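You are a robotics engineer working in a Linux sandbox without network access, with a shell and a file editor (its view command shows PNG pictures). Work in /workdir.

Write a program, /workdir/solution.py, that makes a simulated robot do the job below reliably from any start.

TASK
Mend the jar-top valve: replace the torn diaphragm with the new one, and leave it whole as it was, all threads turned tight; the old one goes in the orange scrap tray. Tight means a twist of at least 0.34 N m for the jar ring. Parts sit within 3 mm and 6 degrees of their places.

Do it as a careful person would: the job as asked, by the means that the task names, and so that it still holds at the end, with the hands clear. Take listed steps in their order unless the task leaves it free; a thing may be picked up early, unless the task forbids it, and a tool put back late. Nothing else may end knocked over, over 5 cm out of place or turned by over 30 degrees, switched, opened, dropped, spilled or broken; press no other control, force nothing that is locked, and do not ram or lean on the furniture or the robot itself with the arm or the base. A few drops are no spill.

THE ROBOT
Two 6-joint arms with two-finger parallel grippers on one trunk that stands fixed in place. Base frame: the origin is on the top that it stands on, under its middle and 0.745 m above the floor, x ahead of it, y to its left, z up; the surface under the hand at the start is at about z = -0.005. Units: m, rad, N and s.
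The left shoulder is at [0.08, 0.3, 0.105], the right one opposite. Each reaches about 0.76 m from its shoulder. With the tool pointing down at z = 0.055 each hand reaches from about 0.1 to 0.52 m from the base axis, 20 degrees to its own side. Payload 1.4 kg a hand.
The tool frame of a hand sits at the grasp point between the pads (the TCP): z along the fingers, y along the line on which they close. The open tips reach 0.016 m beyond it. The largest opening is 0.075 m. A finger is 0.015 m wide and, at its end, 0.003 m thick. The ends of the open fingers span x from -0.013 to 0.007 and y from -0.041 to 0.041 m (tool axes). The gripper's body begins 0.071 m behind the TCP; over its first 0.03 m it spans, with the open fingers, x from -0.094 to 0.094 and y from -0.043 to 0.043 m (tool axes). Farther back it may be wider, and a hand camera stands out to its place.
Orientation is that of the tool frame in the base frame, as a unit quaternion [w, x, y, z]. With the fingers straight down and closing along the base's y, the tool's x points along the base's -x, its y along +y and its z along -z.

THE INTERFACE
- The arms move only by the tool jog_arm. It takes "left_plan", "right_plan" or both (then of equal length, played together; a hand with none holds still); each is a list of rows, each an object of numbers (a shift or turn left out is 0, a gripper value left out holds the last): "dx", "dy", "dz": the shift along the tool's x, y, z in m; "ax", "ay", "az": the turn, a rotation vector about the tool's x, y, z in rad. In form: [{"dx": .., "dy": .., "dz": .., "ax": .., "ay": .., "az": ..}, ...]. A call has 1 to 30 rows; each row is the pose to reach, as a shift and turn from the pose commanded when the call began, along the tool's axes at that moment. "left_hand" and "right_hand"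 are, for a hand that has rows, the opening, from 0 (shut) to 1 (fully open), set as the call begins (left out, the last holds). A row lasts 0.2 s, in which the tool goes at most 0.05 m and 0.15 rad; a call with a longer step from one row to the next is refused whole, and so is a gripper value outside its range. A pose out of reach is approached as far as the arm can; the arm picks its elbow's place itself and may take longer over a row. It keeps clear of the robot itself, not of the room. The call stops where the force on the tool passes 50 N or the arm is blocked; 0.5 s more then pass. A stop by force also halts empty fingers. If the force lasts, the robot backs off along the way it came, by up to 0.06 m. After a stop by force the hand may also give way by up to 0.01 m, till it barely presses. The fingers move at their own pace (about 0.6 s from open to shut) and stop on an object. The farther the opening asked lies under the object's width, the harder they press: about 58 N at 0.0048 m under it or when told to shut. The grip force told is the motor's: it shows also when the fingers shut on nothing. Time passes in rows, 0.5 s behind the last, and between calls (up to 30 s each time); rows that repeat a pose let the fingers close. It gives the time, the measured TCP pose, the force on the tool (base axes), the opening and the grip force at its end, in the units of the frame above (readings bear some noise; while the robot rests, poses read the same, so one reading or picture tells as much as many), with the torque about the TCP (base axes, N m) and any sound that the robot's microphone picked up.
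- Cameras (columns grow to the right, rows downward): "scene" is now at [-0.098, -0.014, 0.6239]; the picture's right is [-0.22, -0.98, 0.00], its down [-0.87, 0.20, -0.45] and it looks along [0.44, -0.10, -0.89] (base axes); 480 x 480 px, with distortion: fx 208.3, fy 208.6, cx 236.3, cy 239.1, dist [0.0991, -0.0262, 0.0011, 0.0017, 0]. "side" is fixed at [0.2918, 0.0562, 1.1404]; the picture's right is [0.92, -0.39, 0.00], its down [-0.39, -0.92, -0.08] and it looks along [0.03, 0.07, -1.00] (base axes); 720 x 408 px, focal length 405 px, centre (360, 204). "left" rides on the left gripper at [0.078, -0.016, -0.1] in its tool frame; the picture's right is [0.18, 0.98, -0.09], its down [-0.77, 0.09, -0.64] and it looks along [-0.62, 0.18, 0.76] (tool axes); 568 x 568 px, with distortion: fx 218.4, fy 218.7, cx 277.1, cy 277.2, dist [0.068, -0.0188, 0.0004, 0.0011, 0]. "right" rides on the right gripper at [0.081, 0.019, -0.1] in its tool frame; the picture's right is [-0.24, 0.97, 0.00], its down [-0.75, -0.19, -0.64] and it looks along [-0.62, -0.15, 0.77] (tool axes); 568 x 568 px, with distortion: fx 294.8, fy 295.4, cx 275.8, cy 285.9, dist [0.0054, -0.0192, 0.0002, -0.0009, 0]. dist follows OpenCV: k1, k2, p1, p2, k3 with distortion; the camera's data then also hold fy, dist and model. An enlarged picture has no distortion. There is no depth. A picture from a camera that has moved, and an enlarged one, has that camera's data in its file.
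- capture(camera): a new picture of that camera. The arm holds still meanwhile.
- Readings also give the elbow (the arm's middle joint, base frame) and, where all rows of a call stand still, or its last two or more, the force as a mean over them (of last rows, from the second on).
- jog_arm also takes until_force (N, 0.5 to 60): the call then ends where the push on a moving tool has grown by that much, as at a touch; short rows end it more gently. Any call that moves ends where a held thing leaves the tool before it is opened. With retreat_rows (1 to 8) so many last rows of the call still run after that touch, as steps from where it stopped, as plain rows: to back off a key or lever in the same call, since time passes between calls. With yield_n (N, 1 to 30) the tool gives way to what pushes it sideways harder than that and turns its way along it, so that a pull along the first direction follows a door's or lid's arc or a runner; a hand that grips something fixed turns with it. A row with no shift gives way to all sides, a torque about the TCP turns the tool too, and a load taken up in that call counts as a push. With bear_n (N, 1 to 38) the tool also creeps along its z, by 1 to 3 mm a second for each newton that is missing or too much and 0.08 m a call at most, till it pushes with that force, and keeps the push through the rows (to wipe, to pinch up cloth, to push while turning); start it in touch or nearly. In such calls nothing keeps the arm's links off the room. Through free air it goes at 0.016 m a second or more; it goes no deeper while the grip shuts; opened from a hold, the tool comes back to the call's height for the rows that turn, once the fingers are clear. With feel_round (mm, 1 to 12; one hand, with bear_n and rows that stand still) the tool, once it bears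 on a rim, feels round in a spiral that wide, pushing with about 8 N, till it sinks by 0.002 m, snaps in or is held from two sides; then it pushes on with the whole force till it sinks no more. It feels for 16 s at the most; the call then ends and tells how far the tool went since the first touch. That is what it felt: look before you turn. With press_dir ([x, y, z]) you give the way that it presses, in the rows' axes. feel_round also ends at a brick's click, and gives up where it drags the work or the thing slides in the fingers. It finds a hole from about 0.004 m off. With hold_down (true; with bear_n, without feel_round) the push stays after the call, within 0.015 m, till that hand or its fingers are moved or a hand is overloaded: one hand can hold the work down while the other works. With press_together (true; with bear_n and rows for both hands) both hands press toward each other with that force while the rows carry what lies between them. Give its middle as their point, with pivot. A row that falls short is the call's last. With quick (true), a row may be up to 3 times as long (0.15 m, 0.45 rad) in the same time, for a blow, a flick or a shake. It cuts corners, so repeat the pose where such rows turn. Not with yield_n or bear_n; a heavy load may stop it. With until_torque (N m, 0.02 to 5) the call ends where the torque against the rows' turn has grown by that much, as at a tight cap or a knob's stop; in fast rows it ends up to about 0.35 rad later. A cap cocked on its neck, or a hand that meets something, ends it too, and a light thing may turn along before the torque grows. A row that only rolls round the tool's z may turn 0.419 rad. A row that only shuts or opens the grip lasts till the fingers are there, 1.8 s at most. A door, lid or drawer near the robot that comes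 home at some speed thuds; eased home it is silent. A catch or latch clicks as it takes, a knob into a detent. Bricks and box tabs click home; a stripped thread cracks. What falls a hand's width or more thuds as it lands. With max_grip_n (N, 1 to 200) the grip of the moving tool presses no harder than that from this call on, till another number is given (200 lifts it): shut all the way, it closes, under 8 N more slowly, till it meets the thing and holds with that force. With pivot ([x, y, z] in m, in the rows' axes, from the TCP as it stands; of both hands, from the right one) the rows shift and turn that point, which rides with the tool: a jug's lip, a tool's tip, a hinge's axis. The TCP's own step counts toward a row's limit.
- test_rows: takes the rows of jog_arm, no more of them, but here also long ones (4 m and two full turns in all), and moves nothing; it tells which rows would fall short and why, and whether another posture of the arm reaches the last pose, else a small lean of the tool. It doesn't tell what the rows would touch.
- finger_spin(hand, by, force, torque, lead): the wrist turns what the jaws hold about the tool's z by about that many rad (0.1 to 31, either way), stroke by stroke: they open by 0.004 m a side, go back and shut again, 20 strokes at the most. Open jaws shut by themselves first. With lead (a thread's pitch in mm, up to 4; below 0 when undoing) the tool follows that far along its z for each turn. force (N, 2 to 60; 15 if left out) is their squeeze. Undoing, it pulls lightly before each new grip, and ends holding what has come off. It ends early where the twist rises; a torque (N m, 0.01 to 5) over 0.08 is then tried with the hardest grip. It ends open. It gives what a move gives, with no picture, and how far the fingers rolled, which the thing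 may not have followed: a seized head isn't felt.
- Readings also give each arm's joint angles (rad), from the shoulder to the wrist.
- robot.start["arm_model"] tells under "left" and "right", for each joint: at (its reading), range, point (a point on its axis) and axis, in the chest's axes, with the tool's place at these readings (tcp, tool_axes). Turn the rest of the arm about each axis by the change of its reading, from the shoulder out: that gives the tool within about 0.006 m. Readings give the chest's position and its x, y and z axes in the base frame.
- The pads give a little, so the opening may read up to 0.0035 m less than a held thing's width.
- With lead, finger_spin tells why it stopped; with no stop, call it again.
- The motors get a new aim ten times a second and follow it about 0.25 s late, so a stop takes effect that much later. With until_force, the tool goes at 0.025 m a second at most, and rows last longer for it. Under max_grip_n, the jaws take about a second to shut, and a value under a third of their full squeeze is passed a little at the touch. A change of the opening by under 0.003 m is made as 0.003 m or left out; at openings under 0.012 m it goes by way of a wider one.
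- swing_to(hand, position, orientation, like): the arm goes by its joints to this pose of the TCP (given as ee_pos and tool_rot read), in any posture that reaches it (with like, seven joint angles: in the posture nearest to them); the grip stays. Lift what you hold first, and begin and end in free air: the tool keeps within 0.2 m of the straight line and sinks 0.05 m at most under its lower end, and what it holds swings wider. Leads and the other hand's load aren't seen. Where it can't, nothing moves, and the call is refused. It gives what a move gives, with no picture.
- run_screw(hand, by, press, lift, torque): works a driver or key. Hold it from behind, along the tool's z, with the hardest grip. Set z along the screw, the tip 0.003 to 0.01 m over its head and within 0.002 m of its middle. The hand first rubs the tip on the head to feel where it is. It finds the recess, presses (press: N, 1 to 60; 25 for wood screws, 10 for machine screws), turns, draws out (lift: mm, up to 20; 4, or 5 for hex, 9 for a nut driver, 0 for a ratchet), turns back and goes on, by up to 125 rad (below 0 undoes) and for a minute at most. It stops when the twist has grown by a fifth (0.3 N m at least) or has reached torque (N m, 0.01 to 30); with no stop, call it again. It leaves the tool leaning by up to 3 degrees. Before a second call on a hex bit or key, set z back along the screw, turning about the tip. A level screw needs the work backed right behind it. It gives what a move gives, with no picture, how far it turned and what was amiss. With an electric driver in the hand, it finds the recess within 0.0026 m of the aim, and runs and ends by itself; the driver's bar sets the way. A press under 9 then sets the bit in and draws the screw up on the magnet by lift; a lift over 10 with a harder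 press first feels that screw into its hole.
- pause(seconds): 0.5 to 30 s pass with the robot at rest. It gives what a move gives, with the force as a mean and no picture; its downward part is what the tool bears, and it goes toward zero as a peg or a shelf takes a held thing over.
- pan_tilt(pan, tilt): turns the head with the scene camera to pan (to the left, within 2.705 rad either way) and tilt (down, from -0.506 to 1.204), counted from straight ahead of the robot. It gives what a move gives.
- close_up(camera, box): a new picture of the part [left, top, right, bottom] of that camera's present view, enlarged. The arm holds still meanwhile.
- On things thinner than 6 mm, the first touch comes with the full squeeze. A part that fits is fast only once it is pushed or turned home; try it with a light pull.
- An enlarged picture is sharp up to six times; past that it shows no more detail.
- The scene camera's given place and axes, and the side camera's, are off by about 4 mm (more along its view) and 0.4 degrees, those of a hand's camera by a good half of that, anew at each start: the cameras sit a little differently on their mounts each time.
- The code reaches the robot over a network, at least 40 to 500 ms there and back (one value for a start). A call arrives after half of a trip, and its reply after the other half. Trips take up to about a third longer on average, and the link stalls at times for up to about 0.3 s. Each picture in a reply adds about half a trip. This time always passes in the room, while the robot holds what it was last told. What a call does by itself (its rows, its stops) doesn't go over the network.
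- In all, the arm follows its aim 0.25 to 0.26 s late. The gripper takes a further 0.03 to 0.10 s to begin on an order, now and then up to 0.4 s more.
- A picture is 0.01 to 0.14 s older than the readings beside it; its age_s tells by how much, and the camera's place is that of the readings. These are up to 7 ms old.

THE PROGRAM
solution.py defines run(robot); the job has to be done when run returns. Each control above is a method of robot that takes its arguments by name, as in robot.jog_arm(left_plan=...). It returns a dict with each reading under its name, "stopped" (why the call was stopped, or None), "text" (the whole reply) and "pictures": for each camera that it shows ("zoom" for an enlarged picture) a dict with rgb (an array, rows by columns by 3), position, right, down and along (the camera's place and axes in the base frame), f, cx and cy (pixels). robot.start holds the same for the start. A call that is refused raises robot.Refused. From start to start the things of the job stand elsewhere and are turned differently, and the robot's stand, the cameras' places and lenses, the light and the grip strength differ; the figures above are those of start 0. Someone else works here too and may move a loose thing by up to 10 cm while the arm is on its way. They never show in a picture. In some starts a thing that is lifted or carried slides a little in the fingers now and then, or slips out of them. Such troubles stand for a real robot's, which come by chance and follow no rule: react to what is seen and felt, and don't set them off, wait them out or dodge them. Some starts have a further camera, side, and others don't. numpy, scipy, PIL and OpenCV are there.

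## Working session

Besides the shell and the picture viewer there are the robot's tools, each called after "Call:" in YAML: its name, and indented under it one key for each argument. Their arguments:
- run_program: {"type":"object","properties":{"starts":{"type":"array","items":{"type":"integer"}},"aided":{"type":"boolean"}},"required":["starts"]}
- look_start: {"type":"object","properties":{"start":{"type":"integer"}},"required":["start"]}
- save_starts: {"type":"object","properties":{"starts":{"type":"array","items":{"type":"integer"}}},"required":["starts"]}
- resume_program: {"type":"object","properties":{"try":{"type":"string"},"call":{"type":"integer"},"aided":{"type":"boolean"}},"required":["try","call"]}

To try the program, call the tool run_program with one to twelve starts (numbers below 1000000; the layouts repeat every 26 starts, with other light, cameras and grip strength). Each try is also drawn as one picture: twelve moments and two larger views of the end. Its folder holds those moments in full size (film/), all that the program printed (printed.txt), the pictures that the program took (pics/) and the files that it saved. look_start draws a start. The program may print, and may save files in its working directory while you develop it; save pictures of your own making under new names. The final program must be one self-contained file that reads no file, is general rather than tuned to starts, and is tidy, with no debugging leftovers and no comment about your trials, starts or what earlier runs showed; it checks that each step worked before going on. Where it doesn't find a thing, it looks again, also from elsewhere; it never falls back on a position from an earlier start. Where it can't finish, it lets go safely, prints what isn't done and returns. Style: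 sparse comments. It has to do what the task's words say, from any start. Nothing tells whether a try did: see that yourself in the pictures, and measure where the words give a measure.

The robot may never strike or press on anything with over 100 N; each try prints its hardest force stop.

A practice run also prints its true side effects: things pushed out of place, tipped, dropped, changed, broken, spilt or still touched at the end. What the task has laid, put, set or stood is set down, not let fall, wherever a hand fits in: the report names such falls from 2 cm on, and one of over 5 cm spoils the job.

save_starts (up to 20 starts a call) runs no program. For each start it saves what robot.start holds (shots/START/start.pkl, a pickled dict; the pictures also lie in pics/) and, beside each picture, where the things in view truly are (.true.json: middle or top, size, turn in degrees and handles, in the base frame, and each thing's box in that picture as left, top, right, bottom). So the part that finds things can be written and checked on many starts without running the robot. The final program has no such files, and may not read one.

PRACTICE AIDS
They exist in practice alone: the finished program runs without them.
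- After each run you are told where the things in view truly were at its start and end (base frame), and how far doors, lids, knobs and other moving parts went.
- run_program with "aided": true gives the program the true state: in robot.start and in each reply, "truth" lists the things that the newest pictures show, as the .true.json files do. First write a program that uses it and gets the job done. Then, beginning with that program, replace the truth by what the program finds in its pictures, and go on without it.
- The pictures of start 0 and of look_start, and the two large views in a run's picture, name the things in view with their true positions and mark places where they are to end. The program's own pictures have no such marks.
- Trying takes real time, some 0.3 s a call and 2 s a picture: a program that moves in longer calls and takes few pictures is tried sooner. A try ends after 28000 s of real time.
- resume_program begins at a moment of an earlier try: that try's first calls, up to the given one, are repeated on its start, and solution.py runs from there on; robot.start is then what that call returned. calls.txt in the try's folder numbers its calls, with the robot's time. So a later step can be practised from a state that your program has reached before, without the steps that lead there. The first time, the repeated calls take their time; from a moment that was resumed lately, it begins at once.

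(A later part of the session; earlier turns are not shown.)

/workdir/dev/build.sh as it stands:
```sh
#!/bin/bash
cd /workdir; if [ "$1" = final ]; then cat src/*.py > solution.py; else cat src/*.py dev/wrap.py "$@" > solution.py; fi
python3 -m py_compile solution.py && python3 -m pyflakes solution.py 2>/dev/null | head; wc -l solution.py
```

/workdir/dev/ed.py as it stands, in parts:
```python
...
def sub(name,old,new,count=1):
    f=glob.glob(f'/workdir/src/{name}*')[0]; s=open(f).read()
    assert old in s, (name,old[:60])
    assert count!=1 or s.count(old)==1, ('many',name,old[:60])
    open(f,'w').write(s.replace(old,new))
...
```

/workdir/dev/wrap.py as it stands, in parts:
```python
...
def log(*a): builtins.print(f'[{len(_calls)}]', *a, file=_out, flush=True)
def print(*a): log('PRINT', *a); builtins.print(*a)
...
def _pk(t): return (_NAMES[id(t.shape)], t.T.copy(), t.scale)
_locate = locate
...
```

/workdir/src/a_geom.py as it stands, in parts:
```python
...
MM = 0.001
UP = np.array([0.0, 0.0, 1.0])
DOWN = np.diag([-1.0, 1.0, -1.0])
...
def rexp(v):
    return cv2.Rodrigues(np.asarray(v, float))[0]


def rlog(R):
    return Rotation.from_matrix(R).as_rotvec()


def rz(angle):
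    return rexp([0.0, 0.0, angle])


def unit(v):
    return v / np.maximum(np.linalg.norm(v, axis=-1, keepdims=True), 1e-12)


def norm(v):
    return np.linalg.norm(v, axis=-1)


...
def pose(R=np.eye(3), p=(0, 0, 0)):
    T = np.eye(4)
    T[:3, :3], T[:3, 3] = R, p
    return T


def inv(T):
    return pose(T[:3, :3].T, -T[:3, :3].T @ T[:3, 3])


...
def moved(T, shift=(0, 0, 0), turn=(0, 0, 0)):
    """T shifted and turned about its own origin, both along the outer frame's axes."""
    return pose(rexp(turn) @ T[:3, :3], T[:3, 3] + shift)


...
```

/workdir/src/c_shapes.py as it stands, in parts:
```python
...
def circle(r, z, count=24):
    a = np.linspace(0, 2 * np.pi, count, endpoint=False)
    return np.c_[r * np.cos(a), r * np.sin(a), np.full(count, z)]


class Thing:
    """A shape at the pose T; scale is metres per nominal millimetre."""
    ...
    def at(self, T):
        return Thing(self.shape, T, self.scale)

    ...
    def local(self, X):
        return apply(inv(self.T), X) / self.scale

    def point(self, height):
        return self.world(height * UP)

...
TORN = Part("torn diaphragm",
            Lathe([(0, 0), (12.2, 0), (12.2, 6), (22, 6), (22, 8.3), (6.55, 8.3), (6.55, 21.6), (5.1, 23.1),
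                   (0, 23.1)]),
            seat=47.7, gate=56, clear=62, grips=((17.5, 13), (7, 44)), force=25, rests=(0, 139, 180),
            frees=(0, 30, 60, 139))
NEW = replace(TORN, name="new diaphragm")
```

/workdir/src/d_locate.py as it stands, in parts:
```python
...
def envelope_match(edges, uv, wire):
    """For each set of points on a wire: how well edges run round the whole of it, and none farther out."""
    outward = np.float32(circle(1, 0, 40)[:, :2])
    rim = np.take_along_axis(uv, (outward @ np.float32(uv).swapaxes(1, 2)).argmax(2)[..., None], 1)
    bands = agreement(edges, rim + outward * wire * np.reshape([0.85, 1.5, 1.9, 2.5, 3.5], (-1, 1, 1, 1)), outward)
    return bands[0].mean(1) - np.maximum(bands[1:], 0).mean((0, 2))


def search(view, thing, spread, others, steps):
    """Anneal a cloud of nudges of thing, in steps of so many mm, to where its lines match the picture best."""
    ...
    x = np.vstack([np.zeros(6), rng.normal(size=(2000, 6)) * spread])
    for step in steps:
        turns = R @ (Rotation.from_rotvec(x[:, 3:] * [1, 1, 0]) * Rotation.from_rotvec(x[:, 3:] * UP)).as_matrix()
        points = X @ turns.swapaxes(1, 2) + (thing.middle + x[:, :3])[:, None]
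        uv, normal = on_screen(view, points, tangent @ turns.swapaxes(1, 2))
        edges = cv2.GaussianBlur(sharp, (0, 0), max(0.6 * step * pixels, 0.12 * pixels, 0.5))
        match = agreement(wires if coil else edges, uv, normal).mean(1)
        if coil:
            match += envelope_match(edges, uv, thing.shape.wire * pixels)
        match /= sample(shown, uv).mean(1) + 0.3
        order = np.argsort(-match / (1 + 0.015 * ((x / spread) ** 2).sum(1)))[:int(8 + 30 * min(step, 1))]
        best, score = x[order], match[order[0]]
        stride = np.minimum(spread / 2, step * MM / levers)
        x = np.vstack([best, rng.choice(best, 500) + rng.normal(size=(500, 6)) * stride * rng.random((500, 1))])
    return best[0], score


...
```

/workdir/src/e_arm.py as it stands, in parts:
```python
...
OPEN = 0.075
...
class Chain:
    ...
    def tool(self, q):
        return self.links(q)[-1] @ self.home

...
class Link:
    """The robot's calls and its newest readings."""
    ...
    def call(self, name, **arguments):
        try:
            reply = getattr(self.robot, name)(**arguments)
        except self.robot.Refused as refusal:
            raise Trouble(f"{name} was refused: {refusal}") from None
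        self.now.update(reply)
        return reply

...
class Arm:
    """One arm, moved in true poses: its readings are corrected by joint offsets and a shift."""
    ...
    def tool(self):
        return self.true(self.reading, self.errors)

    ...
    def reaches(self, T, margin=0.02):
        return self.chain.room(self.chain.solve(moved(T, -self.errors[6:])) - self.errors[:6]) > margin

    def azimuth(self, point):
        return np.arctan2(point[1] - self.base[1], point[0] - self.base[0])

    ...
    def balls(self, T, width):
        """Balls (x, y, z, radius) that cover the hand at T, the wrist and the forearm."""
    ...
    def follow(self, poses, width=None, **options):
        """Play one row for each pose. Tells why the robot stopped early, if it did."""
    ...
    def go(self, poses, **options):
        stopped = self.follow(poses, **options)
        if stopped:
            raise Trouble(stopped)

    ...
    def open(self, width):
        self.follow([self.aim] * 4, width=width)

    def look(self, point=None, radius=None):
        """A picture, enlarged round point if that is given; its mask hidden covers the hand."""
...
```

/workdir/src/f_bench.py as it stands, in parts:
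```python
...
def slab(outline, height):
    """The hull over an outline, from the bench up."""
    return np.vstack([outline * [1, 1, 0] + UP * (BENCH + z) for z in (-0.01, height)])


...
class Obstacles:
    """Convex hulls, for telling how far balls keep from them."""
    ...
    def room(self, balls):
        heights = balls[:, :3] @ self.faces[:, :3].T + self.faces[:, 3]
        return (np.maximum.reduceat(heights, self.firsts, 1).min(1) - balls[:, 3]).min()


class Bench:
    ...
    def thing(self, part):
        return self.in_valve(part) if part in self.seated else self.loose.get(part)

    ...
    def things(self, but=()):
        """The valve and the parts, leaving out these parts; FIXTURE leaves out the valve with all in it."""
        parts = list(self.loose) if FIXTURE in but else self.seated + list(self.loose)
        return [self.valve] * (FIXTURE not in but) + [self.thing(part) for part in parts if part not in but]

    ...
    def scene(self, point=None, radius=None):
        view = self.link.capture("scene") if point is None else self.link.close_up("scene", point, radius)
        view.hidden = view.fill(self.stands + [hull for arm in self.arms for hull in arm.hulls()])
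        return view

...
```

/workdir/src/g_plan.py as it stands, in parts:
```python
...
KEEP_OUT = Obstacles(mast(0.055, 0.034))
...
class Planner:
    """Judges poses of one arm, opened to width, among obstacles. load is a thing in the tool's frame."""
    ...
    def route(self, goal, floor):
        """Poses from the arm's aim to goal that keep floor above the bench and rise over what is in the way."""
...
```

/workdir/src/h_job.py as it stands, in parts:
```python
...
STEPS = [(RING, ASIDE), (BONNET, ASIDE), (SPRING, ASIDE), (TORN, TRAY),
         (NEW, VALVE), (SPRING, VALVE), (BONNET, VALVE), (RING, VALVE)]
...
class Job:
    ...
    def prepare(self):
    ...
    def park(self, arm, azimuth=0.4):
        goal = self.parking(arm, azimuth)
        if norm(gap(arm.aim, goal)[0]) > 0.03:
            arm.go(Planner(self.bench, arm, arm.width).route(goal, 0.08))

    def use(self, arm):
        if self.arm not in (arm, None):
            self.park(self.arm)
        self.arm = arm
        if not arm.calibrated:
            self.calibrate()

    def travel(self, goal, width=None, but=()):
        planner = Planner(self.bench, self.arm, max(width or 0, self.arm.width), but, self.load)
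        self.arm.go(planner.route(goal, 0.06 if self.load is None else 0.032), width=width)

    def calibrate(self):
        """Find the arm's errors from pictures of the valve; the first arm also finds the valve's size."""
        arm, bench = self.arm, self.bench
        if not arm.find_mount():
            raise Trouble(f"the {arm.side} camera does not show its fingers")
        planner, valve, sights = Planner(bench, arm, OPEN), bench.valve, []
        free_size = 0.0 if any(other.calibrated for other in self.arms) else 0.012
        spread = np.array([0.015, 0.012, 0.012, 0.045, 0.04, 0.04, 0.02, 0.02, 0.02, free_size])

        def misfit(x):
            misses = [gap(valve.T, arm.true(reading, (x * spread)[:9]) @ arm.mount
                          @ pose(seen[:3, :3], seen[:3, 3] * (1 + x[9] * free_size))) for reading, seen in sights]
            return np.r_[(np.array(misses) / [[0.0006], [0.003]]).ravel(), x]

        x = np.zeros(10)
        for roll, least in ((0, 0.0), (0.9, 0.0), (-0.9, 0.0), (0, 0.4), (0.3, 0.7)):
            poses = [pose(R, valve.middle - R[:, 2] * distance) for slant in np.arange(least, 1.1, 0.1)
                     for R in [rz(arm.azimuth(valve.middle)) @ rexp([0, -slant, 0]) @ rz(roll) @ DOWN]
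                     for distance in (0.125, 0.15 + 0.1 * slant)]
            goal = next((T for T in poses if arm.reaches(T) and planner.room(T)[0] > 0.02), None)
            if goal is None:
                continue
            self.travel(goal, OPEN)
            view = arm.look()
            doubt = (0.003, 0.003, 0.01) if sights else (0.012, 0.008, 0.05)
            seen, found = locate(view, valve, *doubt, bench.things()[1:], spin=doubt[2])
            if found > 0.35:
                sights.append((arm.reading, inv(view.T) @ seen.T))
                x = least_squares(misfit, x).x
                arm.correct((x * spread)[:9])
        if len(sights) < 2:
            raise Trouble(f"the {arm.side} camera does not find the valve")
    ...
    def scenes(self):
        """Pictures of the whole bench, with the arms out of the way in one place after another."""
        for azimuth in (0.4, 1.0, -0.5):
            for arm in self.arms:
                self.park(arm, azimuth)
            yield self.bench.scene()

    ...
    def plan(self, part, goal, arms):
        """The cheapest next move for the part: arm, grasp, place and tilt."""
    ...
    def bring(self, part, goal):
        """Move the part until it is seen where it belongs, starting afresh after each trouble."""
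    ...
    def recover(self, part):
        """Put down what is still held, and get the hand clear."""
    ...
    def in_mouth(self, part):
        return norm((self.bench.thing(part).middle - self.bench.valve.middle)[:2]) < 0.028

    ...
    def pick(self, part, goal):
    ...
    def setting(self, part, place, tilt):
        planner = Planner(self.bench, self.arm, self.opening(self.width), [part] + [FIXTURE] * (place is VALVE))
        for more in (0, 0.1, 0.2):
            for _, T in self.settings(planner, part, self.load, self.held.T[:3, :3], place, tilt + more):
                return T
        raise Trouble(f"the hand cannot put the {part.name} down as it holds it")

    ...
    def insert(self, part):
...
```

```bash
cd /workdir && grep -l "left the tool\|do not hold" runs/*/*.txt; grep -B6 -A3 "left the tool" runs/019_start2/out.txt | cut -c1-190 | head -50; grep -H "do not hold" runs/*/*.txt | cut -c1-200
```

```text
runs/005_start0/printed.txt
runs/006_start0/printed.txt
runs/007_start0/out.txt
runs/012_start1/out.txt
runs/012_start1/printed.txt
runs/019_start2/out.txt
[510] < follow l at [296.7 148.8  65.9] h 25 lean 1 err [ 1.8 -0.3 -0.3] [-0.1  0.2  0.1] F [ 1.4 -1.7  0. ] Mz -0.03 w 74.9 
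[511] < follow l at [293.9 149.5  66.3] h 25 lean 0 err [-0.9  0.4  0.1] [ 0.1 -0.1 -0.1] F [ 5.1 -1.3  0.5] Mz -0.05 w 74.9 
[512] < follow l at [293.4 149.5  66.4] h 25 lean 1 err [-1.4  0.4  0.2] [0.  0.1 0.2] F [-4.1  2.3 -1.1] Mz -0.05 w 74.9 
[513] < follow l at [296.2 148.9  66.6] h 25 lean 1 err [ 1.4 -0.2  0.4] [-0.1 -0.1  0.1] F [-1.   0.7 -0.6] Mz 0.03 w 74.9 
[514] < follow l at [296.  148.1  66.5] h 25 lean 1 err [ 1.1 -1.   0.3] [-0.1 -0.1  0.1] F [ 0.7 -0.1  0.8] Mz -0.03 w 74.9 
[515] < follow l at [295.7 148.8  66.2] h 25 lean 0 err [ 0.9 -0.3  0. ] [ 0.2 -0.1  0.1] F [-0.4 -0.1  0.3] Mz -0.01 w 55.1 
[517] !! jog_arm stopped in row 7 (left hand): the held thing left the tool; the commanded pose is now the measured one None 
[517] < follow l at [316.2 119.5  65.2] h -55 lean 8 err [0. 0. 0.] [0. 0. 0.] F [-0.7 -0.4 -0.1] Mz -0.02 w 0.0 
[518] < follow l at [312.4 124.2  65.4] h -57 lean 7 err [ 18.1 -24.3   1.2] [-5.4 -4.  -0.2] F [ 0.4 -4.2 -1.3] Mz 0.01 w 0.0 
[519] < follow l at [312.2 124.   65.5] h -58 lean 7 err [ 17.9 -24.4   1.3] [-5.2 -4.2 -0.1] F [ 2.7 -4.5  0.3] Mz 0.02 w 0.0 
--
[707] < follow l at [295.1 149.1  63.1] h 13 lean 1 err [ 0.8 -1.2 -1.5] [ 0.5  0.2 -0.6] F [-0.2  0.5 -1. ] Mz -0.06 w 74.9 
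[708] < follow l at [293.3 150.4  63.6] h 14 lean 1 err [-1.   0.1 -0.9] [-0.  -0.1  0.1] F [ 5.3 -1.8  0.7] Mz -0.02 w 74.9 
[709] < follow l at [293.  150.4  64.9] h 13 lean 1 err [-1.3  0.1  0.4] [ 0.2 -0.  -0.1] F [-5.7  3.4 -1.9] Mz -0.04 w 74.9 
[710] < follow l at [295.2 149.9  65.7] h 14 lean 1 err [ 0.9 -0.4  1.1] [ 0.1 -0.   0.1] F [ 0.1  0.8 -0.2] Mz 0.0 w 74.9 
[711] < follow l at [295.5 150.8  64.7] h 14 lean 1 err [1.2 0.5 0.1] [-0.1 -0.1  0.2] F [ 2.4 -3.2  0.1] Mz 0.05 w 74.9 
[712] < follow l at [295.5 149.6  63.9] h 14 lean 2 err [ 1.1 -0.7 -0.7] [-0.6  0.   0.2] F [ 0.  -0.1  0.3] Mz -0.12 w 54.8 
[714] !! jog_arm stopped in row 12 (left hand): the held thing left the tool; the commanded pose is now the measured one None 
[714] < follow l at [301.6 113.3  63. ] h -80 lean 8 err [0. 0. 0.] [0. 0. 0.] F [-0.4  0.   0.4] Mz 0.0 w 0.0 
[715] < follow l at [301.1 118.9  63.4] h -81 lean 6 err [  7.  -29.4   0.9] [-7.1 -1.3 -0.3] F [-1.8 -6.5 -0.7] Mz 0.08 w 0.0 
[716] < follow l at [300.9 118.9  63.4] h -82 lean 6 err [  6.8 -29.4   0.8] [-6.9 -1.2 -0.2] F [-0.2 -6.2 -0.2] Mz 0.05 w 0.0 
--
[725]   fit#217 see_loose ring q=0.36 d [-1.   3.8 -0.3] dt 0.8 rel [ 0.1  4.1 56.5] low [-3.9  0.6 49.4] lean 0.4 ERR [ 0.1  4.1 -0.5] tilt 0
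[726] < follow l at [323.8 118.9  68.4] h -91 lean 9 err [ 29.9 -29.3   5.8] [-6.9 -6.8 -0.4] F [ 4.6 -5.5  1.9] Mz 0.11 w 74.6 
[727] < follow l at [293.8 155.9  66.2] h 13 lean 1 err [-0.1  5.   1.6] [ 1.8  0.2 -0.2] F [ 0.9 -1.2  0.8] Mz -0.03 w 74.9 
[728] < follow l at [292.3 151.3  65.2] h 14 lean 1 err [-1.5  0.4  0.6] [ 0.3 -0.1  0.1] F [-2.8  1.2 -1.5] Mz -0.05 w 74.9 
[729] < follow l at [293.7 151.8  64.8] h 14 lean 1 err [-0.2  0.9  0.3] [ 0.1 -0.2  0.2] F [ 2.3 -1.8  0.7] Mz 0.03 w 74.9 
[730] < follow l at [294.1 149.2  64.9] h 14 lean 1 err [ 0.3 -1.8  0.3] [-0.2 -0.2  0.3] F [-0.4  0.8 -1.2] Mz -0.01 w 55.1 
[732] !! jog_arm stopped in row 3 (left hand): the held thing left the tool; the commanded pose is now the measured one None 
[732] < follow l at [314.1 118.4  63.6] h -57 lean 8 err [0. 0. 0.] [0. 0. 0.] F [-1.   0.2  0.1] Mz 0.02 w 0.0 
[733] < follow l at [311.5 123.1  64. ] h -59 lean 6 err [ 17.  -25.2   1.4] [-5.6 -3.8 -0.2] F [ 2.3 -6.4  1.1] Mz 0.03 w 0.0 
[734] < follow l at [311.3 123.   64. ] h -60 lean 6 err [ 16.9 -25.2   1.5] [-5.6 -3.7 -0.1] F [ 1.9 -5.8  0.2] Mz -0.02 w 0.0 
--
[923]   fit#256 see_loose ring q=0.43 d [-0.2 -0.1 -0.9] dt 0.1 rel [ 0.1  0.2 56.9] low [ 0.4  0.4 49.8] lean 0.4 ERR [ 0.1  0.2 -0.1] tilt 0
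[924] < follow l at [294.1 147.   63.9] h -91 lean 1 err [-0.1  0.4  4. ] [-1.1  1.1  1.9] F [-0.2  0.2 -0.2] Mz 0.03 w 74.9 
[925] < follow l at [297.4 149.8  64.1] h 11 lean 0 err [ 1.4 -0.9 -0.5] [-0.1 -0.3  0.2] F [ 4.6 -2.4  0.6] Mz -0.07 w 74.9 
[926] < follow l at [294.9 150.1  65. ] h 11 lean 0 err [-1.  -0.5  0.3] [-0.1 -0.3  0.2] F [ 4.2 -1.6  0.2] Mz -0.06 w 74.9 
[927] < follow l at [295.9 151.2  64.7] h 11 lean 0 err [-0.   0.6  0. ] [-0.   0.1  0.2] F [-1.7 -0.3 -0.1] Mz 0.01 w 74.9 
[928] < follow l at [295.9 149.7  64.9] h 11 lean 1 err [-0.1 -0.9  0.2] [-0.3  0.2  0.2] F [-0.9 -0.1 -0.6] Mz 0.01 w 55.1 
[930] !! jog_arm stopped in row 10 (left hand): the held thing left the tool; the commanded pose is now the measured one None 
[930] < follow l at [299.1 112.5  64.1] h -79 lean 9 err [0. 0. 0.] [0. 0. 0.] F [ 0.6 -0.5 -0.2] Mz 0.02 w 0.0 
[931] < follow l at [298.9 119.   64.2] h -80 lean 7 err [  4.  -27.6   1.5] [-6.7 -0.3 -0. ] F [-2.6 -7.4  0.5] Mz 0.08 w 0.0 
[932] < follow l at [298.6 118.9  64.2] h -82 lean 7 err [  3.7 -27.7   1.5] [-6.7 -0.2 -0.1] F [-1.  -5.7  0.1] Mz 0.03 w 0.0 
runs/012_start1/out.txt:[172] TROUBLE in pick the fingers do not hold the new diaphragm
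runs/012_start1/out.txt:[172] PRINT Stopped: the fingers do not hold the new diaphragm. Not done: new diaphragm into the valve; spring into the valve; bonnet into the valve; jar ring into the valve
runs/012_start1/printed.txt:Stopped: the fingers do not hold the new diaphragm. Not done: new diaphragm into the valve; spring into the valve; bonnet into the valve; jar ring into the valve
```

```bash
cd /workdir && for f in runs/005_start0/printed.txt runs/006_start0/printed.txt runs/007_start0/out.txt; do echo == $f; grep -B3 -A2 "left the tool" $f | cut -c1-230 | head -14; done
```

```text
== runs/005_start0/printed.txt
pull t 85.9 p [352.3 129.9  78. ] err [-2.  -1.2 -0.9] rerr [-0.4  1.8 -0.3] F [4.6, -3.3, 0.3] M [-0.02, 0.0, -0.03] w 0.0551 34.5 
back t 91.7 p [353.  131.1  73.7] err [-1.3  0.   0.8] rerr [-0.1  1.6  0. ] F [-3.5, 4.2, -1.1] M [-0.04, 0.09, -0.05] w 0.075 0.0 
grip t 94.3 p [352.8 131.5  73.9] err [-1.5  0.4  1. ] rerr [-0.   1.7  0. ] F [0.6, -0.7, 0.3] M [0.04, 0.01, -0.01] w 0.0549 37.7 
turned t 98.2 p [390.3 130.7  73.2] err [36.  -0.4 -0.4] rerr [  0.7  -6.9 -11.4] F [0.2, -0.7, -0.3] M [0.03, -0.04, 0.0] w 0.0 28.5 stopped in row 11 (left hand): the held thing left the tool; the commanded pose is now the measu
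      valve bonnet [0.353, 0.129, 0.074] [0.042, 0.042, 0.051] -102.0 0 [0.048, 0.1]
      jar ring [0.353, 0.129, 0.058] [0.056, 0.056, 0.019] -109.0 0 [0.048, 0.067]
== runs/006_start0/printed.txt
 t 98.2 p [390.  131.   73.3] err [0. 0. 0.] rerr [0.  1.6 0. ] F [0.2, 0.2, -1.2] M [0.08, -0.09, 0.02] w 0.0 28.1 stopped in row 11 (left hand): the held thing left the tool; the commanded pose is now the measured one
turn t 98.9 p [387.5 130.9  73.2] err [-2.5 -0.1 -0.1] rerr [ 0.3  2.2 -0.6] F [2.0, 0.8, 0.9] M [0.04, -0.02, -0.05] w 0.0 29.0 
      valve bonnet [0.353, 0.129, 0.074] [0.042, 0.042, 0.051] -102.0 0 [0.048, 0.1]
== runs/007_start0/out.txt
turn t 100.0 p [366.1 121.2  73.7] err [ 13.5 -10.6   0. ] rerr [-2.5 -1.7 -1.8] F [1.8, -1.5, 0.5] M [0.0, 0.01, -0.23] w 0.0502 34.8 
      valve bonnet [0.353, 0.129, 0.074] [0.042, 0.042, 0.051] -102.0 0 [0.048, 0.1]
      jar ring [0.353, 0.129, 0.058] [0.056, 0.056, 0.019] -98.0 0 [0.048, 0.067]
turn t 102.0 p [384.8 113.8  73. ] err [ 32.2 -18.   -0.7] rerr [-4.3 -6.  -0.5] F [2.2, -1.4, 0.1] M [-0.01, -0.06, -0.03] w 0.0053 0.0 stopped in row 1 (left hand): the held thing left the tool; the commanded pose is now the mea
      valve bonnet [0.353, 0.129, 0.074] [0.042, 0.042, 0.051] -102.0 0 [0.048, 0.1]
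      jar ring [0.353, 0.129, 0.058] [0.056, 0.056, 0.019] -101.0 0 [0.048, 0.067]
```

```bash
cd /workdir && ls -d runs/*_start0; python3 - <<'E'
import glob,pickle
for f in sorted(glob.glob('runs/*/log.pkl')):
    try: L=pickle.load(open(f,'rb'))[0]
    except Exception as e: print(f,e); continue
    for i,c in enumerate(L):
        r=c[2]
        if (r.get('stopped') and 'torque' not in r['stopped']) or r.get('heard'): print(f,i,c[0],str(r.get('stopped'))[:70],r.get('heard'),r.get('left_ee_pos'))
E
```

```text
runs/003_start0
runs/004_start0
runs/005_start0
runs/006_start0
runs/007_start0
runs/008_start0
runs/010_start0
runs/017_start0
runs/018_start0
runs/019_start0
runs/005_start0/log.pkl 65 jog_arm stopped in row 11 (left hand): the held thing left the tool; the comma None [0.3903, 0.1307, 0.0732]
runs/007_start0/log.pkl 13 jog_arm stopped in row 1 (left hand): the held thing left the tool; the comman None [0.3848, 0.1138, 0.073]
runs/008_start0/log.pkl 51 jog_arm stopped in row 7 (left hand): the held thing left the tool; the comman thud [0.3093, 0.2733, 0.1413]
runs/008_start0/log.pkl 52 jog_arm None thud [0.3067, 0.2743, 0.0456]
runs/008_start0/log.pkl 53 jog_arm None thud [0.3064, 0.2741, 0.0445]
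runs/008_start0/log.pkl 54 jog_arm None thud [0.3061, 0.2748, 0.08]
runs/008_start0/log.pkl 55 capture None thud [0.3061, 0.2748, 0.08]
runs/008_start0/log.pkl 56 close_up None thud [0.3061, 0.2748, 0.08]
runs/008_start0/log.pkl 57 jog_arm None thud [0.3083, 0.274, 0.1397]
runs/008_start0/log.pkl 58 close_up None thud [0.3083, 0.274, 0.1397]
runs/008_start0/log.pkl 59 jog_arm None thud [0.272, 0.0957, 0.1305]
runs/008_start0/log.pkl 60 capture None thud [0.272, 0.0957, 0.1305]
runs/008_start0/log.pkl 61 close_up None thud [0.272, 0.0957, 0.1305]
runs/008_start0/log.pkl 62 close_up None thud [0.272, 0.0957, 0.1305]
runs/019_start2/log.pkl 516 jog_arm stopped in row 7 (left hand): the held thing left the tool; the comman None [0.3156, 0.1163, 0.0635]
runs/019_start2/log.pkl 713 jog_arm stopped in row 12 (left hand): the held thing left the tool; the comma None [0.3009, 0.1099, 0.061]
runs/019_start2/log.pkl 731 jog_arm stopped in row 3 (left hand): the held thing left the tool; the comman None [0.3135, 0.1152, 0.062]
runs/019_start2/log.pkl 929 jog_arm stopped in row 10 (left hand): the held thing left the tool; the comma None [0.2984, 0.1091, 0.0621]
```

```bash
cd /workdir && python3 - <<'E'
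import pickle
L=pickle.load(open('runs/008_start0/log.pkl','rb'))[0]
for i in range(44,63):
    c=L[i]; r=c[2]
    print(i,c[0],{k:v for k,v in c[1].items() if 'plan' not in k},r.get('time_s'),r.get('left_ee_pos'),r.get('left_grip_width'),r.get('left_grasp_force'),[(t['centre'],t.get('tilt')) for t in r.get('truth') or [] if 'bonnet' in t['name']])
print(L[51][2]['text'][:900])
print([t for t in L[60][2]['truth']][:3])
E
```

```text
44 close_up {'camera': 'left', 'box': [202, 191, 320, 309]} 115.8 [0.3527, 0.1304, 0.0988] 0.0219 17.2 [([0.354, 0.13, 0.074], 1)]
45 jog_arm {} 117.4 [0.3536, 0.1314, 0.1109] 0.0219 17.1 [([0.354, 0.13, 0.086], 1)]
46 close_up {'camera': 'right', 'box': [271, 303, 378, 409]} 117.4 [0.3536, 0.1314, 0.1109] 0.0219 17.1 [([0.354, 0.13, 0.086], 1)]
47 jog_arm {} 119.7 [0.3542, 0.1302, 0.1406] 0.0219 16.9 [([0.355, 0.129, 0.116], 1)]
48 close_up {'camera': 'right', 'box': [273, 313, 381, 421]} 119.7 [0.3542, 0.1302, 0.1406] 0.0219 16.9 [([0.355, 0.129, 0.116], 1)]
49 capture {'camera': 'left'} 119.7 [0.3542, 0.1302, 0.1406] 0.0219 16.9 [([0.355, 0.129, 0.116], 1)]
50 close_up {'camera': 'left', 'box': [210, 172, 307, 269]} 119.7 [0.3542, 0.1302, 0.1406] 0.0219 16.9 [([0.355, 0.129, 0.116], 1)]
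51 jog_arm {} 123.0 [0.3093, 0.2733, 0.1413] 0.0 0.1 [([0.275, 0.41, 0.012], 103)]
52 jog_arm {} 124.9 [0.3067, 0.2743, 0.0456] 0.0 0.1 [([0.284, 0.42, 0.012], 103)]
53 jog_arm {'left_hand': 1} 126.5 [0.3064, 0.2741, 0.0445] 0.075 0.0 [([0.284, 0.42, 0.012], 103)]
54 jog_arm {} 127.5 [0.3061, 0.2748, 0.08] 0.075 0.0 [([0.284, 0.42, 0.012], 103)]
55 capture {'camera': 'left'} 127.5 [0.3061, 0.2748, 0.08] 0.075 0.0 [([0.284, 0.42, 0.012], 103)]
56 close_up {'camera': 'left', 'box': [396, 125, 523, 252]} 127.5 [0.3061, 0.2748, 0.08] 0.075 0.0 [([0.284, 0.42, 0.012], 103)]
57 jog_arm {} 128.9 [0.3083, 0.274, 0.1397] 0.075 0.0 [([0.284, 0.42, 0.012], 103)]
58 close_up {'camera': 'scene', 'box': [216, 213, 272, 269]} 128.9 [0.3083, 0.274, 0.1397] 0.075 0.0 [([0.284, 0.42, 0.012], 103)]
59 jog_arm {'left_hand': 0.6} 131.3 [0.272, 0.0957, 0.1305] 0.0452 0.1 [([0.284, 0.42, 0.012], 103)]
60 capture {'camera': 'left'} 131.3 [0.272, 0.0957, 0.1305] 0.0452 0.1 [([0.284, 0.42, 0.012], 103)]
61 close_up {'camera': 'left', 'box': [291, 233, 358, 299]} 131.3 [0.272, 0.0957, 0.1305] 0.0452 0.1 [([0.284, 0.42, 0.012], 103)]
62 close_up {'camera': 'right', 'box': [281, 303, 364, 387]} 131.3 [0.272, 0.0957, 0.1305] 0.0452 0.1 [([0.284, 0.42, 0.012], 103)]
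time_s: 123.0
left_ee_pos: [0.3093, 0.2733, 0.1413]
left_tool_rot: [-0.005, 0.011, 1.0, 0.001]
left_force: [0.6, 0.3, 0.0]
left_moment: [-0.02, -0.03, 0.02]
left_grip_width: 0.0
left_grasp_force: 0.1
left_joint angles: [0.094, 0.096, 0.0, 1.663, 1.395, 1.571, 0.072]
left_elbow: [0.1051, 0.2962, 0.368]
right_ee_pos: [0.3, -0.0298, 0.0532]
right_tool_rot: [0.2, -0.544, 0.802, 0.146]
right_force: [0.1, -0.4, 0.1]
right_moment: [0.02, -0.01, 0.01]
right_grip_width: 0.075
right_grasp_force: 0.0
right_joint angles: [0.794, 0.122, 0.0, 2.012, 0.546, 1.368, -0.351]
right_elbow: [0.097, -0.263, 0.367]
left joints allow a turn about the tool's z of: [2.269, -2.094]
chest position: [-0.0, -0.0002, 0.1048]
chest axes: [[1.0, 0.0, 0.0], [0.0, 1.0, 0.0], [0.0, 0.0, 1.0]]
head pan, tilt: [0.302, 0.902]
heard: thud
stopped in row 7 (left hand): the held thing left the tool; the commanded pose is now the
[{'name': 'new diaphragm', 'centre': [0.082, -0.137, 0.006], 'size': [0.042, 0.042, 0.022], 'yaw': 171.0, 'tilt': 0, 'foot_top_z': [-0.005, 0.018]}, {'name': 'valve spring', 'centre': [0.353, 0.13, 0.058], 'size': [0.018, 0.017, 0.019], 'yaw': -103.0, 'tilt': 0, 'foot_top_z': [0.048, 0.067]}, {'name': 'valve bonnet', 'centre': [0.284, 0.42, 0.012], 'size': [0.042, 0.042, 0.051], 'yaw': -138.0, 'tilt': 103, 'foot_top_z': [-0.015, 0.039]}]
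```

```bash
cd /workdir && cat dev/ed.py && python3 - <<'E'
import sys; sys.path.insert(0,'dev')
from ed import *
sub('d','''            match += envelope_match(edges, uv, thing.shape.wire * pixels)
''','''            # Seen end on, all turns would score on one ring.
            match += envelope_match(edges, uv, thing.shape.wire * pixels)
            match *= np.minimum(0.65 + norm(np.cross(turns[:, :, 2], unit(thing.middle - view.eye))), 1)
''')
sub('h','''            poses = [pose(R, valve.middle - R[:, 2] * distance) for slant in np.arange(least, 1.1, 0.1)
                     for R in [rz(arm.azimuth(valve.middle)) @ rexp([0, -slant, 0]) @ rz(roll) @ DOWN]
                     for distance in (0.125, 0.15 + 0.1 * slant)]
            goal = next((T for T in poses if arm.reaches(T) and planner.room(T)[0] > 0.02), None)
            if goal is None:
                continue
            self.travel(goal, OPEN)
''','''            if not self.face(valve.middle, roll, least):
                continue
''')
sub('h','''        planner, valve, sights = Planner(bench, arm, OPEN), bench.valve, []
''','''        valve, sights = bench.valve, []
''')
sub('h','''    def calibrate(self):
''','''    def face(self, point, roll, least=0.0):
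        """Point the open hand at point from a little way off, rolled so and slanting by at least so much."""
        arm, planner = self.arm, Planner(self.bench, self.arm, OPEN)
        for slant in np.arange(least, 1.1, 0.1):
            R = rz(arm.azimuth(point)) @ rexp([0, -slant, 0]) @ rz(roll) @ DOWN
            for distance in (0.125, 0.15 + 0.1 * slant):
                goal = pose(R, point - R[:, 2] * distance)
                if arm.reaches(goal) and planner.room(goal)[0] > 0.02:
                    self.travel(goal, OPEN)
                    return True
        return False

    def calibrate(self):
''')
E
cat > dev/x_keep.py <<'E'

def _run(robot):
    import re
    link = Link(robot); arm = Arm(link, 'left'); rng = np.random.default_rng(1); out = []
    def row(T): S = inv(arm.command) @ T; return dict(zip(("dx", "dy", "dz", "ax", "ay", "az"), map(float, np.r_[S[:3, 3], rlog(S[:3, :3])])))
    arm.command = pose(DOWN, [0.4, 0.3, 0.135]); arm.command = moved(arm.reading, arm.bias[:3], arm.bias[3:])
    while len(out) < 400:
        az = rng.uniform(-1.2, 1.0); R = rz(az) @ rexp([rng.normal() * .3, -rng.uniform(-.3, 1.0), 0]) @ rz(rng.normal() * .8) @ DOWN; z = rng.uniform(0.01, 0.18)
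        Ts = [pose(R, arm.base + rz(az) @ [r, 0, z]) for r in np.arange(0.32, 0.06, -0.01)]
        ok = [arm.reaches(T) for T in Ts]
        if not any(ok): continue
        a = ok.index(True); b = (ok + [False]).index(False, a); Ts = Ts[a:b]
        t = robot.test_rows(left_plan=[row(T) for T in Ts])['text']
        out.append((Ts, t))
    pickle.dump(out, open('keep.pkl', 'wb')); link.call('pause', seconds=0.5)
E
cat > dev/x_drop.py <<'E'

_rng = np.random.default_rng()
_TN = {'jar ring': 'jar ring', 'bonnet': 'valve bonnet', 'spring': 'valve spring', 'torn diaphragm': 'torn diaphragm', 'new diaphragm': 'new diaphragm'}
def _drop(self, goal):
    arm = self.arm
    poses = Planner(self.bench, arm, arm.width, (), self.load).route(goal, 0.032)
    n = _rng.integers(1, len(poses) - 2)
    arm.go(poses[:n]); arm.follow(poses[n:n + 5], width=min(arm.width + 0.02, OPEN)); self.load = None
    log('DROPPED at', arm.tool[:3, 3] / MM, n, len(poses)); self.link.call('pause', seconds=2)
def _run(robot):
    job = Job(robot); job.prepare(); bench = job.bench; data = []
    for part, goal in STEPS[:5]:
        job.use(job.plan(part, goal, job.arms)[0]); place, tilt = job.pick(part, goal)
        _drop(job, moved(job.setting(part, place, tilt), 0.03 * UP)); at = job.arm.tool[:3, 3]
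        job.recover(part); views = []
        for v in job.scenes(): views.append(('whole', v)); views.append(('near', bench.scene(bench.valve.middle, 0.17))); break
        job.use(job.arms[0])
        for roll in (0, 1.8, -1.8):
            if job.face(bench.valve.middle, roll): views.append(('hand', job.arm.look(bench.valve.middle, 0.14))); views.append(('mouth', job.arm.look(bench.valve.point(70), 0.06)))
        ts = [t for _, v in views for t in v.truth if _TN[part.name] == t['name'] or part is TORN and 'diaphragm' in t['name'] and 'new' not in t['name']]
        true = None
        if ts:
            true = np.array(ts[-1]['centre']) - _state['origin'] + bench.valve.T[:3, 3]
            log('LANDED', part.name, 'local', bench.valve.local(true), 'tilt', ts[-1]['tilt'], 'flew', round(norm((true - at)[:2]) / MM))
            if norm(true - bench.valve.middle) < 0.16: views.append(('handtrue', job.arm.look(true, 0.06)))
            job.park(job.arm); views.append(('true', bench.scene(true, 0.06)))
        else: log('LANDED', part.name, 'unseen')
        data.append(dict(part=part.name, true=true, tilt=ts and ts[-1]['tilt'], at=at, views=[(n, v.call, v.T, np.packbits(v.hidden)) for n, v in views], valve=_pk(bench.valve), seated=[p.name for p in bench.seated],
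                         loose={p.name: _pk(t) for p, t in bench.loose.items()}, state={k: getattr(bench, k) for k in 'tray leaflet bare touches stands'.split()}))
        pickle.dump(data, open('drops.pkl', 'wb'))
        if ts:
            fits = []
            for yaw in np.radians(np.arange(0, 360, 30)):
                t = Thing(part.shape, pose(rz(yaw) @ rexp([0, np.radians(ts[-1]['tilt']), 0])), bench.valve.scale); t = t.at(moved(t.T, true - t.middle))
                fits.append(_locate(views[-2 if views[-2][0] == 'handtrue' else -1][1], t, 0.002, 0.001, 0.15, bench.things()))
            bench.loose[part] = max(fits, key=lambda f: f[1])[0]
            if job.in_mouth(part) and part is not NEW: job.bring(part, goal)
E
dev/build.sh dev/x_keep.py
```

```text
import glob
def sub(name,old,new,count=1):
    f=glob.glob(f'/workdir/src/{name}*')[0]; s=open(f).read()
    assert old in s, (name,old[:60])
    assert count!=1 or s.count(old)==1, ('many',name,old[:60])
    open(f,'w').write(s.replace(old,new))
def block(name,start,end,new):
    f=glob.glob(f'/workdir/src/{name}*')[0]; s=open(f).read()
    a=s.index(start); b=s.index(end,a+1) if end else len(s)
    open(f,'w').write(s[:a]+new+s[b:])
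1682 solution.py
```

Call:
run_program:
  starts: [9]
  aided: true

```text
start 9: the program ran to its end; ended at 23 s after 401 calls; force stops 0; side effects: none; picture: runs/021_start9/film.png
truly, at the start (base frame, m): new diaphragm middle [0.068, 0.132, 0.009], turned 49.0 degrees; valve bonnet middle [0.312, 0.147, 0.08], turned -92.0 degrees; jar ring middle [0.312, 0.147, 0.059], turned 95.0 degrees; orange scrap tray top [0.3, -0.144, 0.001], turned -79.0 degrees; scrap tray middle [0.3, -0.144, 0.012], turned -79.0 degrees; leaflet middle [0.616, 0.065, 0.129], turned -80.0 degrees
truly, at the end (base frame, m): new diaphragm middle [0.068, 0.132, 0.009], turned 49.0 degrees; valve bonnet middle [0.312, 0.147, 0.08], turned -92.0 degrees; jar ring middle [0.312, 0.147, 0.059], turned 95.0 degrees; orange scrap tray top [0.3, -0.144, 0.001], turned -79.0 degrees; scrap tray middle [0.3, -0.144, 0.012], turned -79.0 degrees; leaflet middle [0.616, 0.065, 0.129], turned -80.0 degrees
```

```bash
cd /workdir && dev/build.sh dev/x_drop.py; ls -d runs/021*; python3 - <<'E'
import pickle,collections,re
o=pickle.load(open('runs/021_start9/keep.pkl','rb'))
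print(collections.Counter(re.sub(r'[\d.]+','N',t)[:110] for _,t in o).most_common(6))
print([t for _,t in o if 'meet' in t][0][:700])
E
```

```text
1704 solution.py
runs/021_start9
[('every row is in reach', 94), ("left hand would fall short: row N, N, N (row N: the arm would meet the robot's body; short by N m and N rad; n", 32), ("left hand would fall short: row N, N, N, N, N (row N: the arm would meet the robot's body; short by N m and N ", 31), ("left hand would fall short: row N, N, N, N (row N: the arm would meet the robot's body; short by N m and N rad", 30), ("left hand would fall short: row N, N, N, N, N, N (row N: the arm would meet the robot's body; short by N m and", 25), ("left hand would fall short: row N, N, N, N, N, N, N (row N: the arm would meet the robot's body; short by N m ", 24)]
left hand would fall short: row 23, 24, 25, 26 (row 23: the arm would meet the robot's body; short by 0.007 m and 0.0 rad; no clear posture reaches the last pose from here)
```

```bash
cd /workdir/dev && cat > keep.py <<'E'
from replay import *
o=pickle.load(open('../runs/021_start9/keep.pkl','rb'))
class R: start=pickle.load(open('../runs/021_start9/start.pkl','rb'))
arm=Arm(Link(R),'left')
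S=[]
for Ts,t in o:
    m=re.search(r'\(row (\d+): the arm would meet',t)
    if m:
        k=int(m.group(1))-1
        if k>0: S+=[(Ts[k],1),(Ts[k-1],0)]
    elif 'every' in t: S.append((Ts[-1],0))
B=np.array([arm.balls(T,0.075) for T,_ in S]); y=np.array([b for _,b in S])>0
mastroom=np.array([KEEP_OUT.room(b) for b in B]); print(len(y),y.sum(),(mastroom[y]<0.01).sum())
k=mastroom>0.02; B,y=B[k],y[k]
for r in (0.05,0.06,0.07,0.08,0.09):
  for h in (0.14,0.16,0.2,0.25):
    O=Obstacles([slab(circle(r,0)+arm.base,h)]); room=np.array([O.room(b[:-5]) for b in B])/MM
    print(r,h,'blocked pct',np.percentile(room[y],[5,50,90,97,100]),'free',np.percentile(room[~y],[5,50]))
# upper arm as capsule
def ua(b):
    el=b[-5,:3]; az=arm.azimuth(b[-1,:3]); sh=arm.base+rz(az)@[0.02,0,0.105]
    P=np.linspace(sh,el,20); return (norm(b[:-5,None,:3]-P)-b[:-5,3:]).min()
room=np.array([ua(b) for b in B])/MM; print('upper',np.percentile(room[y],[5,25,50,75,90,97,100]))
O=Obstacles([slab(circle(0.06,0)+arm.base,0.14)]); r2=np.array([O.room(b[:-5]) for b in B])/MM
for a in (30,40,50): print(a,np.percentile(np.minimum(room-a,r2)[y],[5,25,50,75,90,97,100]))
for z in (0.02,0.06,0.1,0.15,0.2):
    b=arm.balls(pose(DOWN,arm.base+[0.165,0,z]),0.075); print(z,ua(b),O.room(b[:-5]))
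E
python3 keep.py
```

```text
690 298 0
0.05 0.14 blocked pct [-13.04   3.83  18.26  28.32  61.67] free [-7.98 13.25]
0.05 0.16 blocked pct [-20.26  -0.7   13.46  21.35  61.67] free [-15.66   8.72]
0.05 0.2 blocked pct [-37.31  -6.28  11.74  18.15  61.67] free [-31.19   1.21]
0.05 0.25 blocked pct [-45.66  -8.61  11.65  18.15  61.67] free [-45.47  -1.89]
0.06 0.14 blocked pct [-21.15  -3.73  11.82  20.79  51.77] free [-13.6    5.01]
0.06 0.16 blocked pct [-25.87  -7.97   4.76  14.39  51.77] free [-21.74   0.68]
0.06 0.2 blocked pct [-42.17 -15.55   2.02   8.25  51.77] free [-37.98  -7.41]
0.06 0.25 blocked pct [-54.44 -18.51   1.75   8.25  51.77] free [-51.31 -11.65]
0.07 0.14 blocked pct [-28.64 -11.26   6.44  16.87  41.87] free [-20.64  -1.75]
0.07 0.16 blocked pct [-32.84 -16.02  -1.58   8.32  41.87] free [-27.89  -6.58]
0.07 0.2 blocked pct [-48.97 -24.62  -7.28  -1.66  41.87] free [-43.62 -15.5 ]
0.07 0.25 blocked pct [-61.91 -28.38  -8.21  -1.66  41.87] free [-59.48 -21.2 ]
0.08 0.14 blocked pct [-36.14 -20.02   3.69  14.16  31.97] free [-29.26  -9.24]
0.08 0.16 blocked pct [-40.96 -23.67  -8.06   0.8   31.97] free [-33.5  -14.82]
0.08 0.2 blocked pct [-53.41 -33.16 -16.87 -11.08  31.97] free [-50.51 -23.59]
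0.08 0.25 blocked pct [-71.43 -38.   -17.96 -11.56  31.97] free [-66.12 -30.7 ]
0.09 0.14 blocked pct [-44.44 -27.95  -2.35   8.47  23.29] free [-36.71 -17.51]
0.09 0.16 blocked pct [-48.48 -31.12 -13.56  -3.1   22.07] free [-40.54 -21.66]
0.09 0.2 blocked pct [-60.02 -40.48 -26.3  -18.29  22.07] free [-55.44 -30.94]
0.09 0.25 blocked pct [-77.78 -46.54 -27.86 -21.48  22.07] free [-74.1  -39.84]
upper [ 21.96  30.71  37.98  43.62  50.64  62.26 110.79]
30 [-21.15 -11.19  -5.98  -0.16   3.82   9.58  51.77]
40 [-21.88 -14.74  -8.15  -1.59   2.86   9.58  51.77]
50 [-29.29 -20.03 -13.5   -7.97  -2.42   4.7   51.77]
0.02 0.04760611055124237 0.006429512224595042
0.06 0.05587726764526552 0.006429512224595042
0.1 0.06621277726547997 0.0394437912417517
0.15 0.07740154728141144 0.0894437912417517
0.2 0.08222383356053639 0.10003962999999996
```

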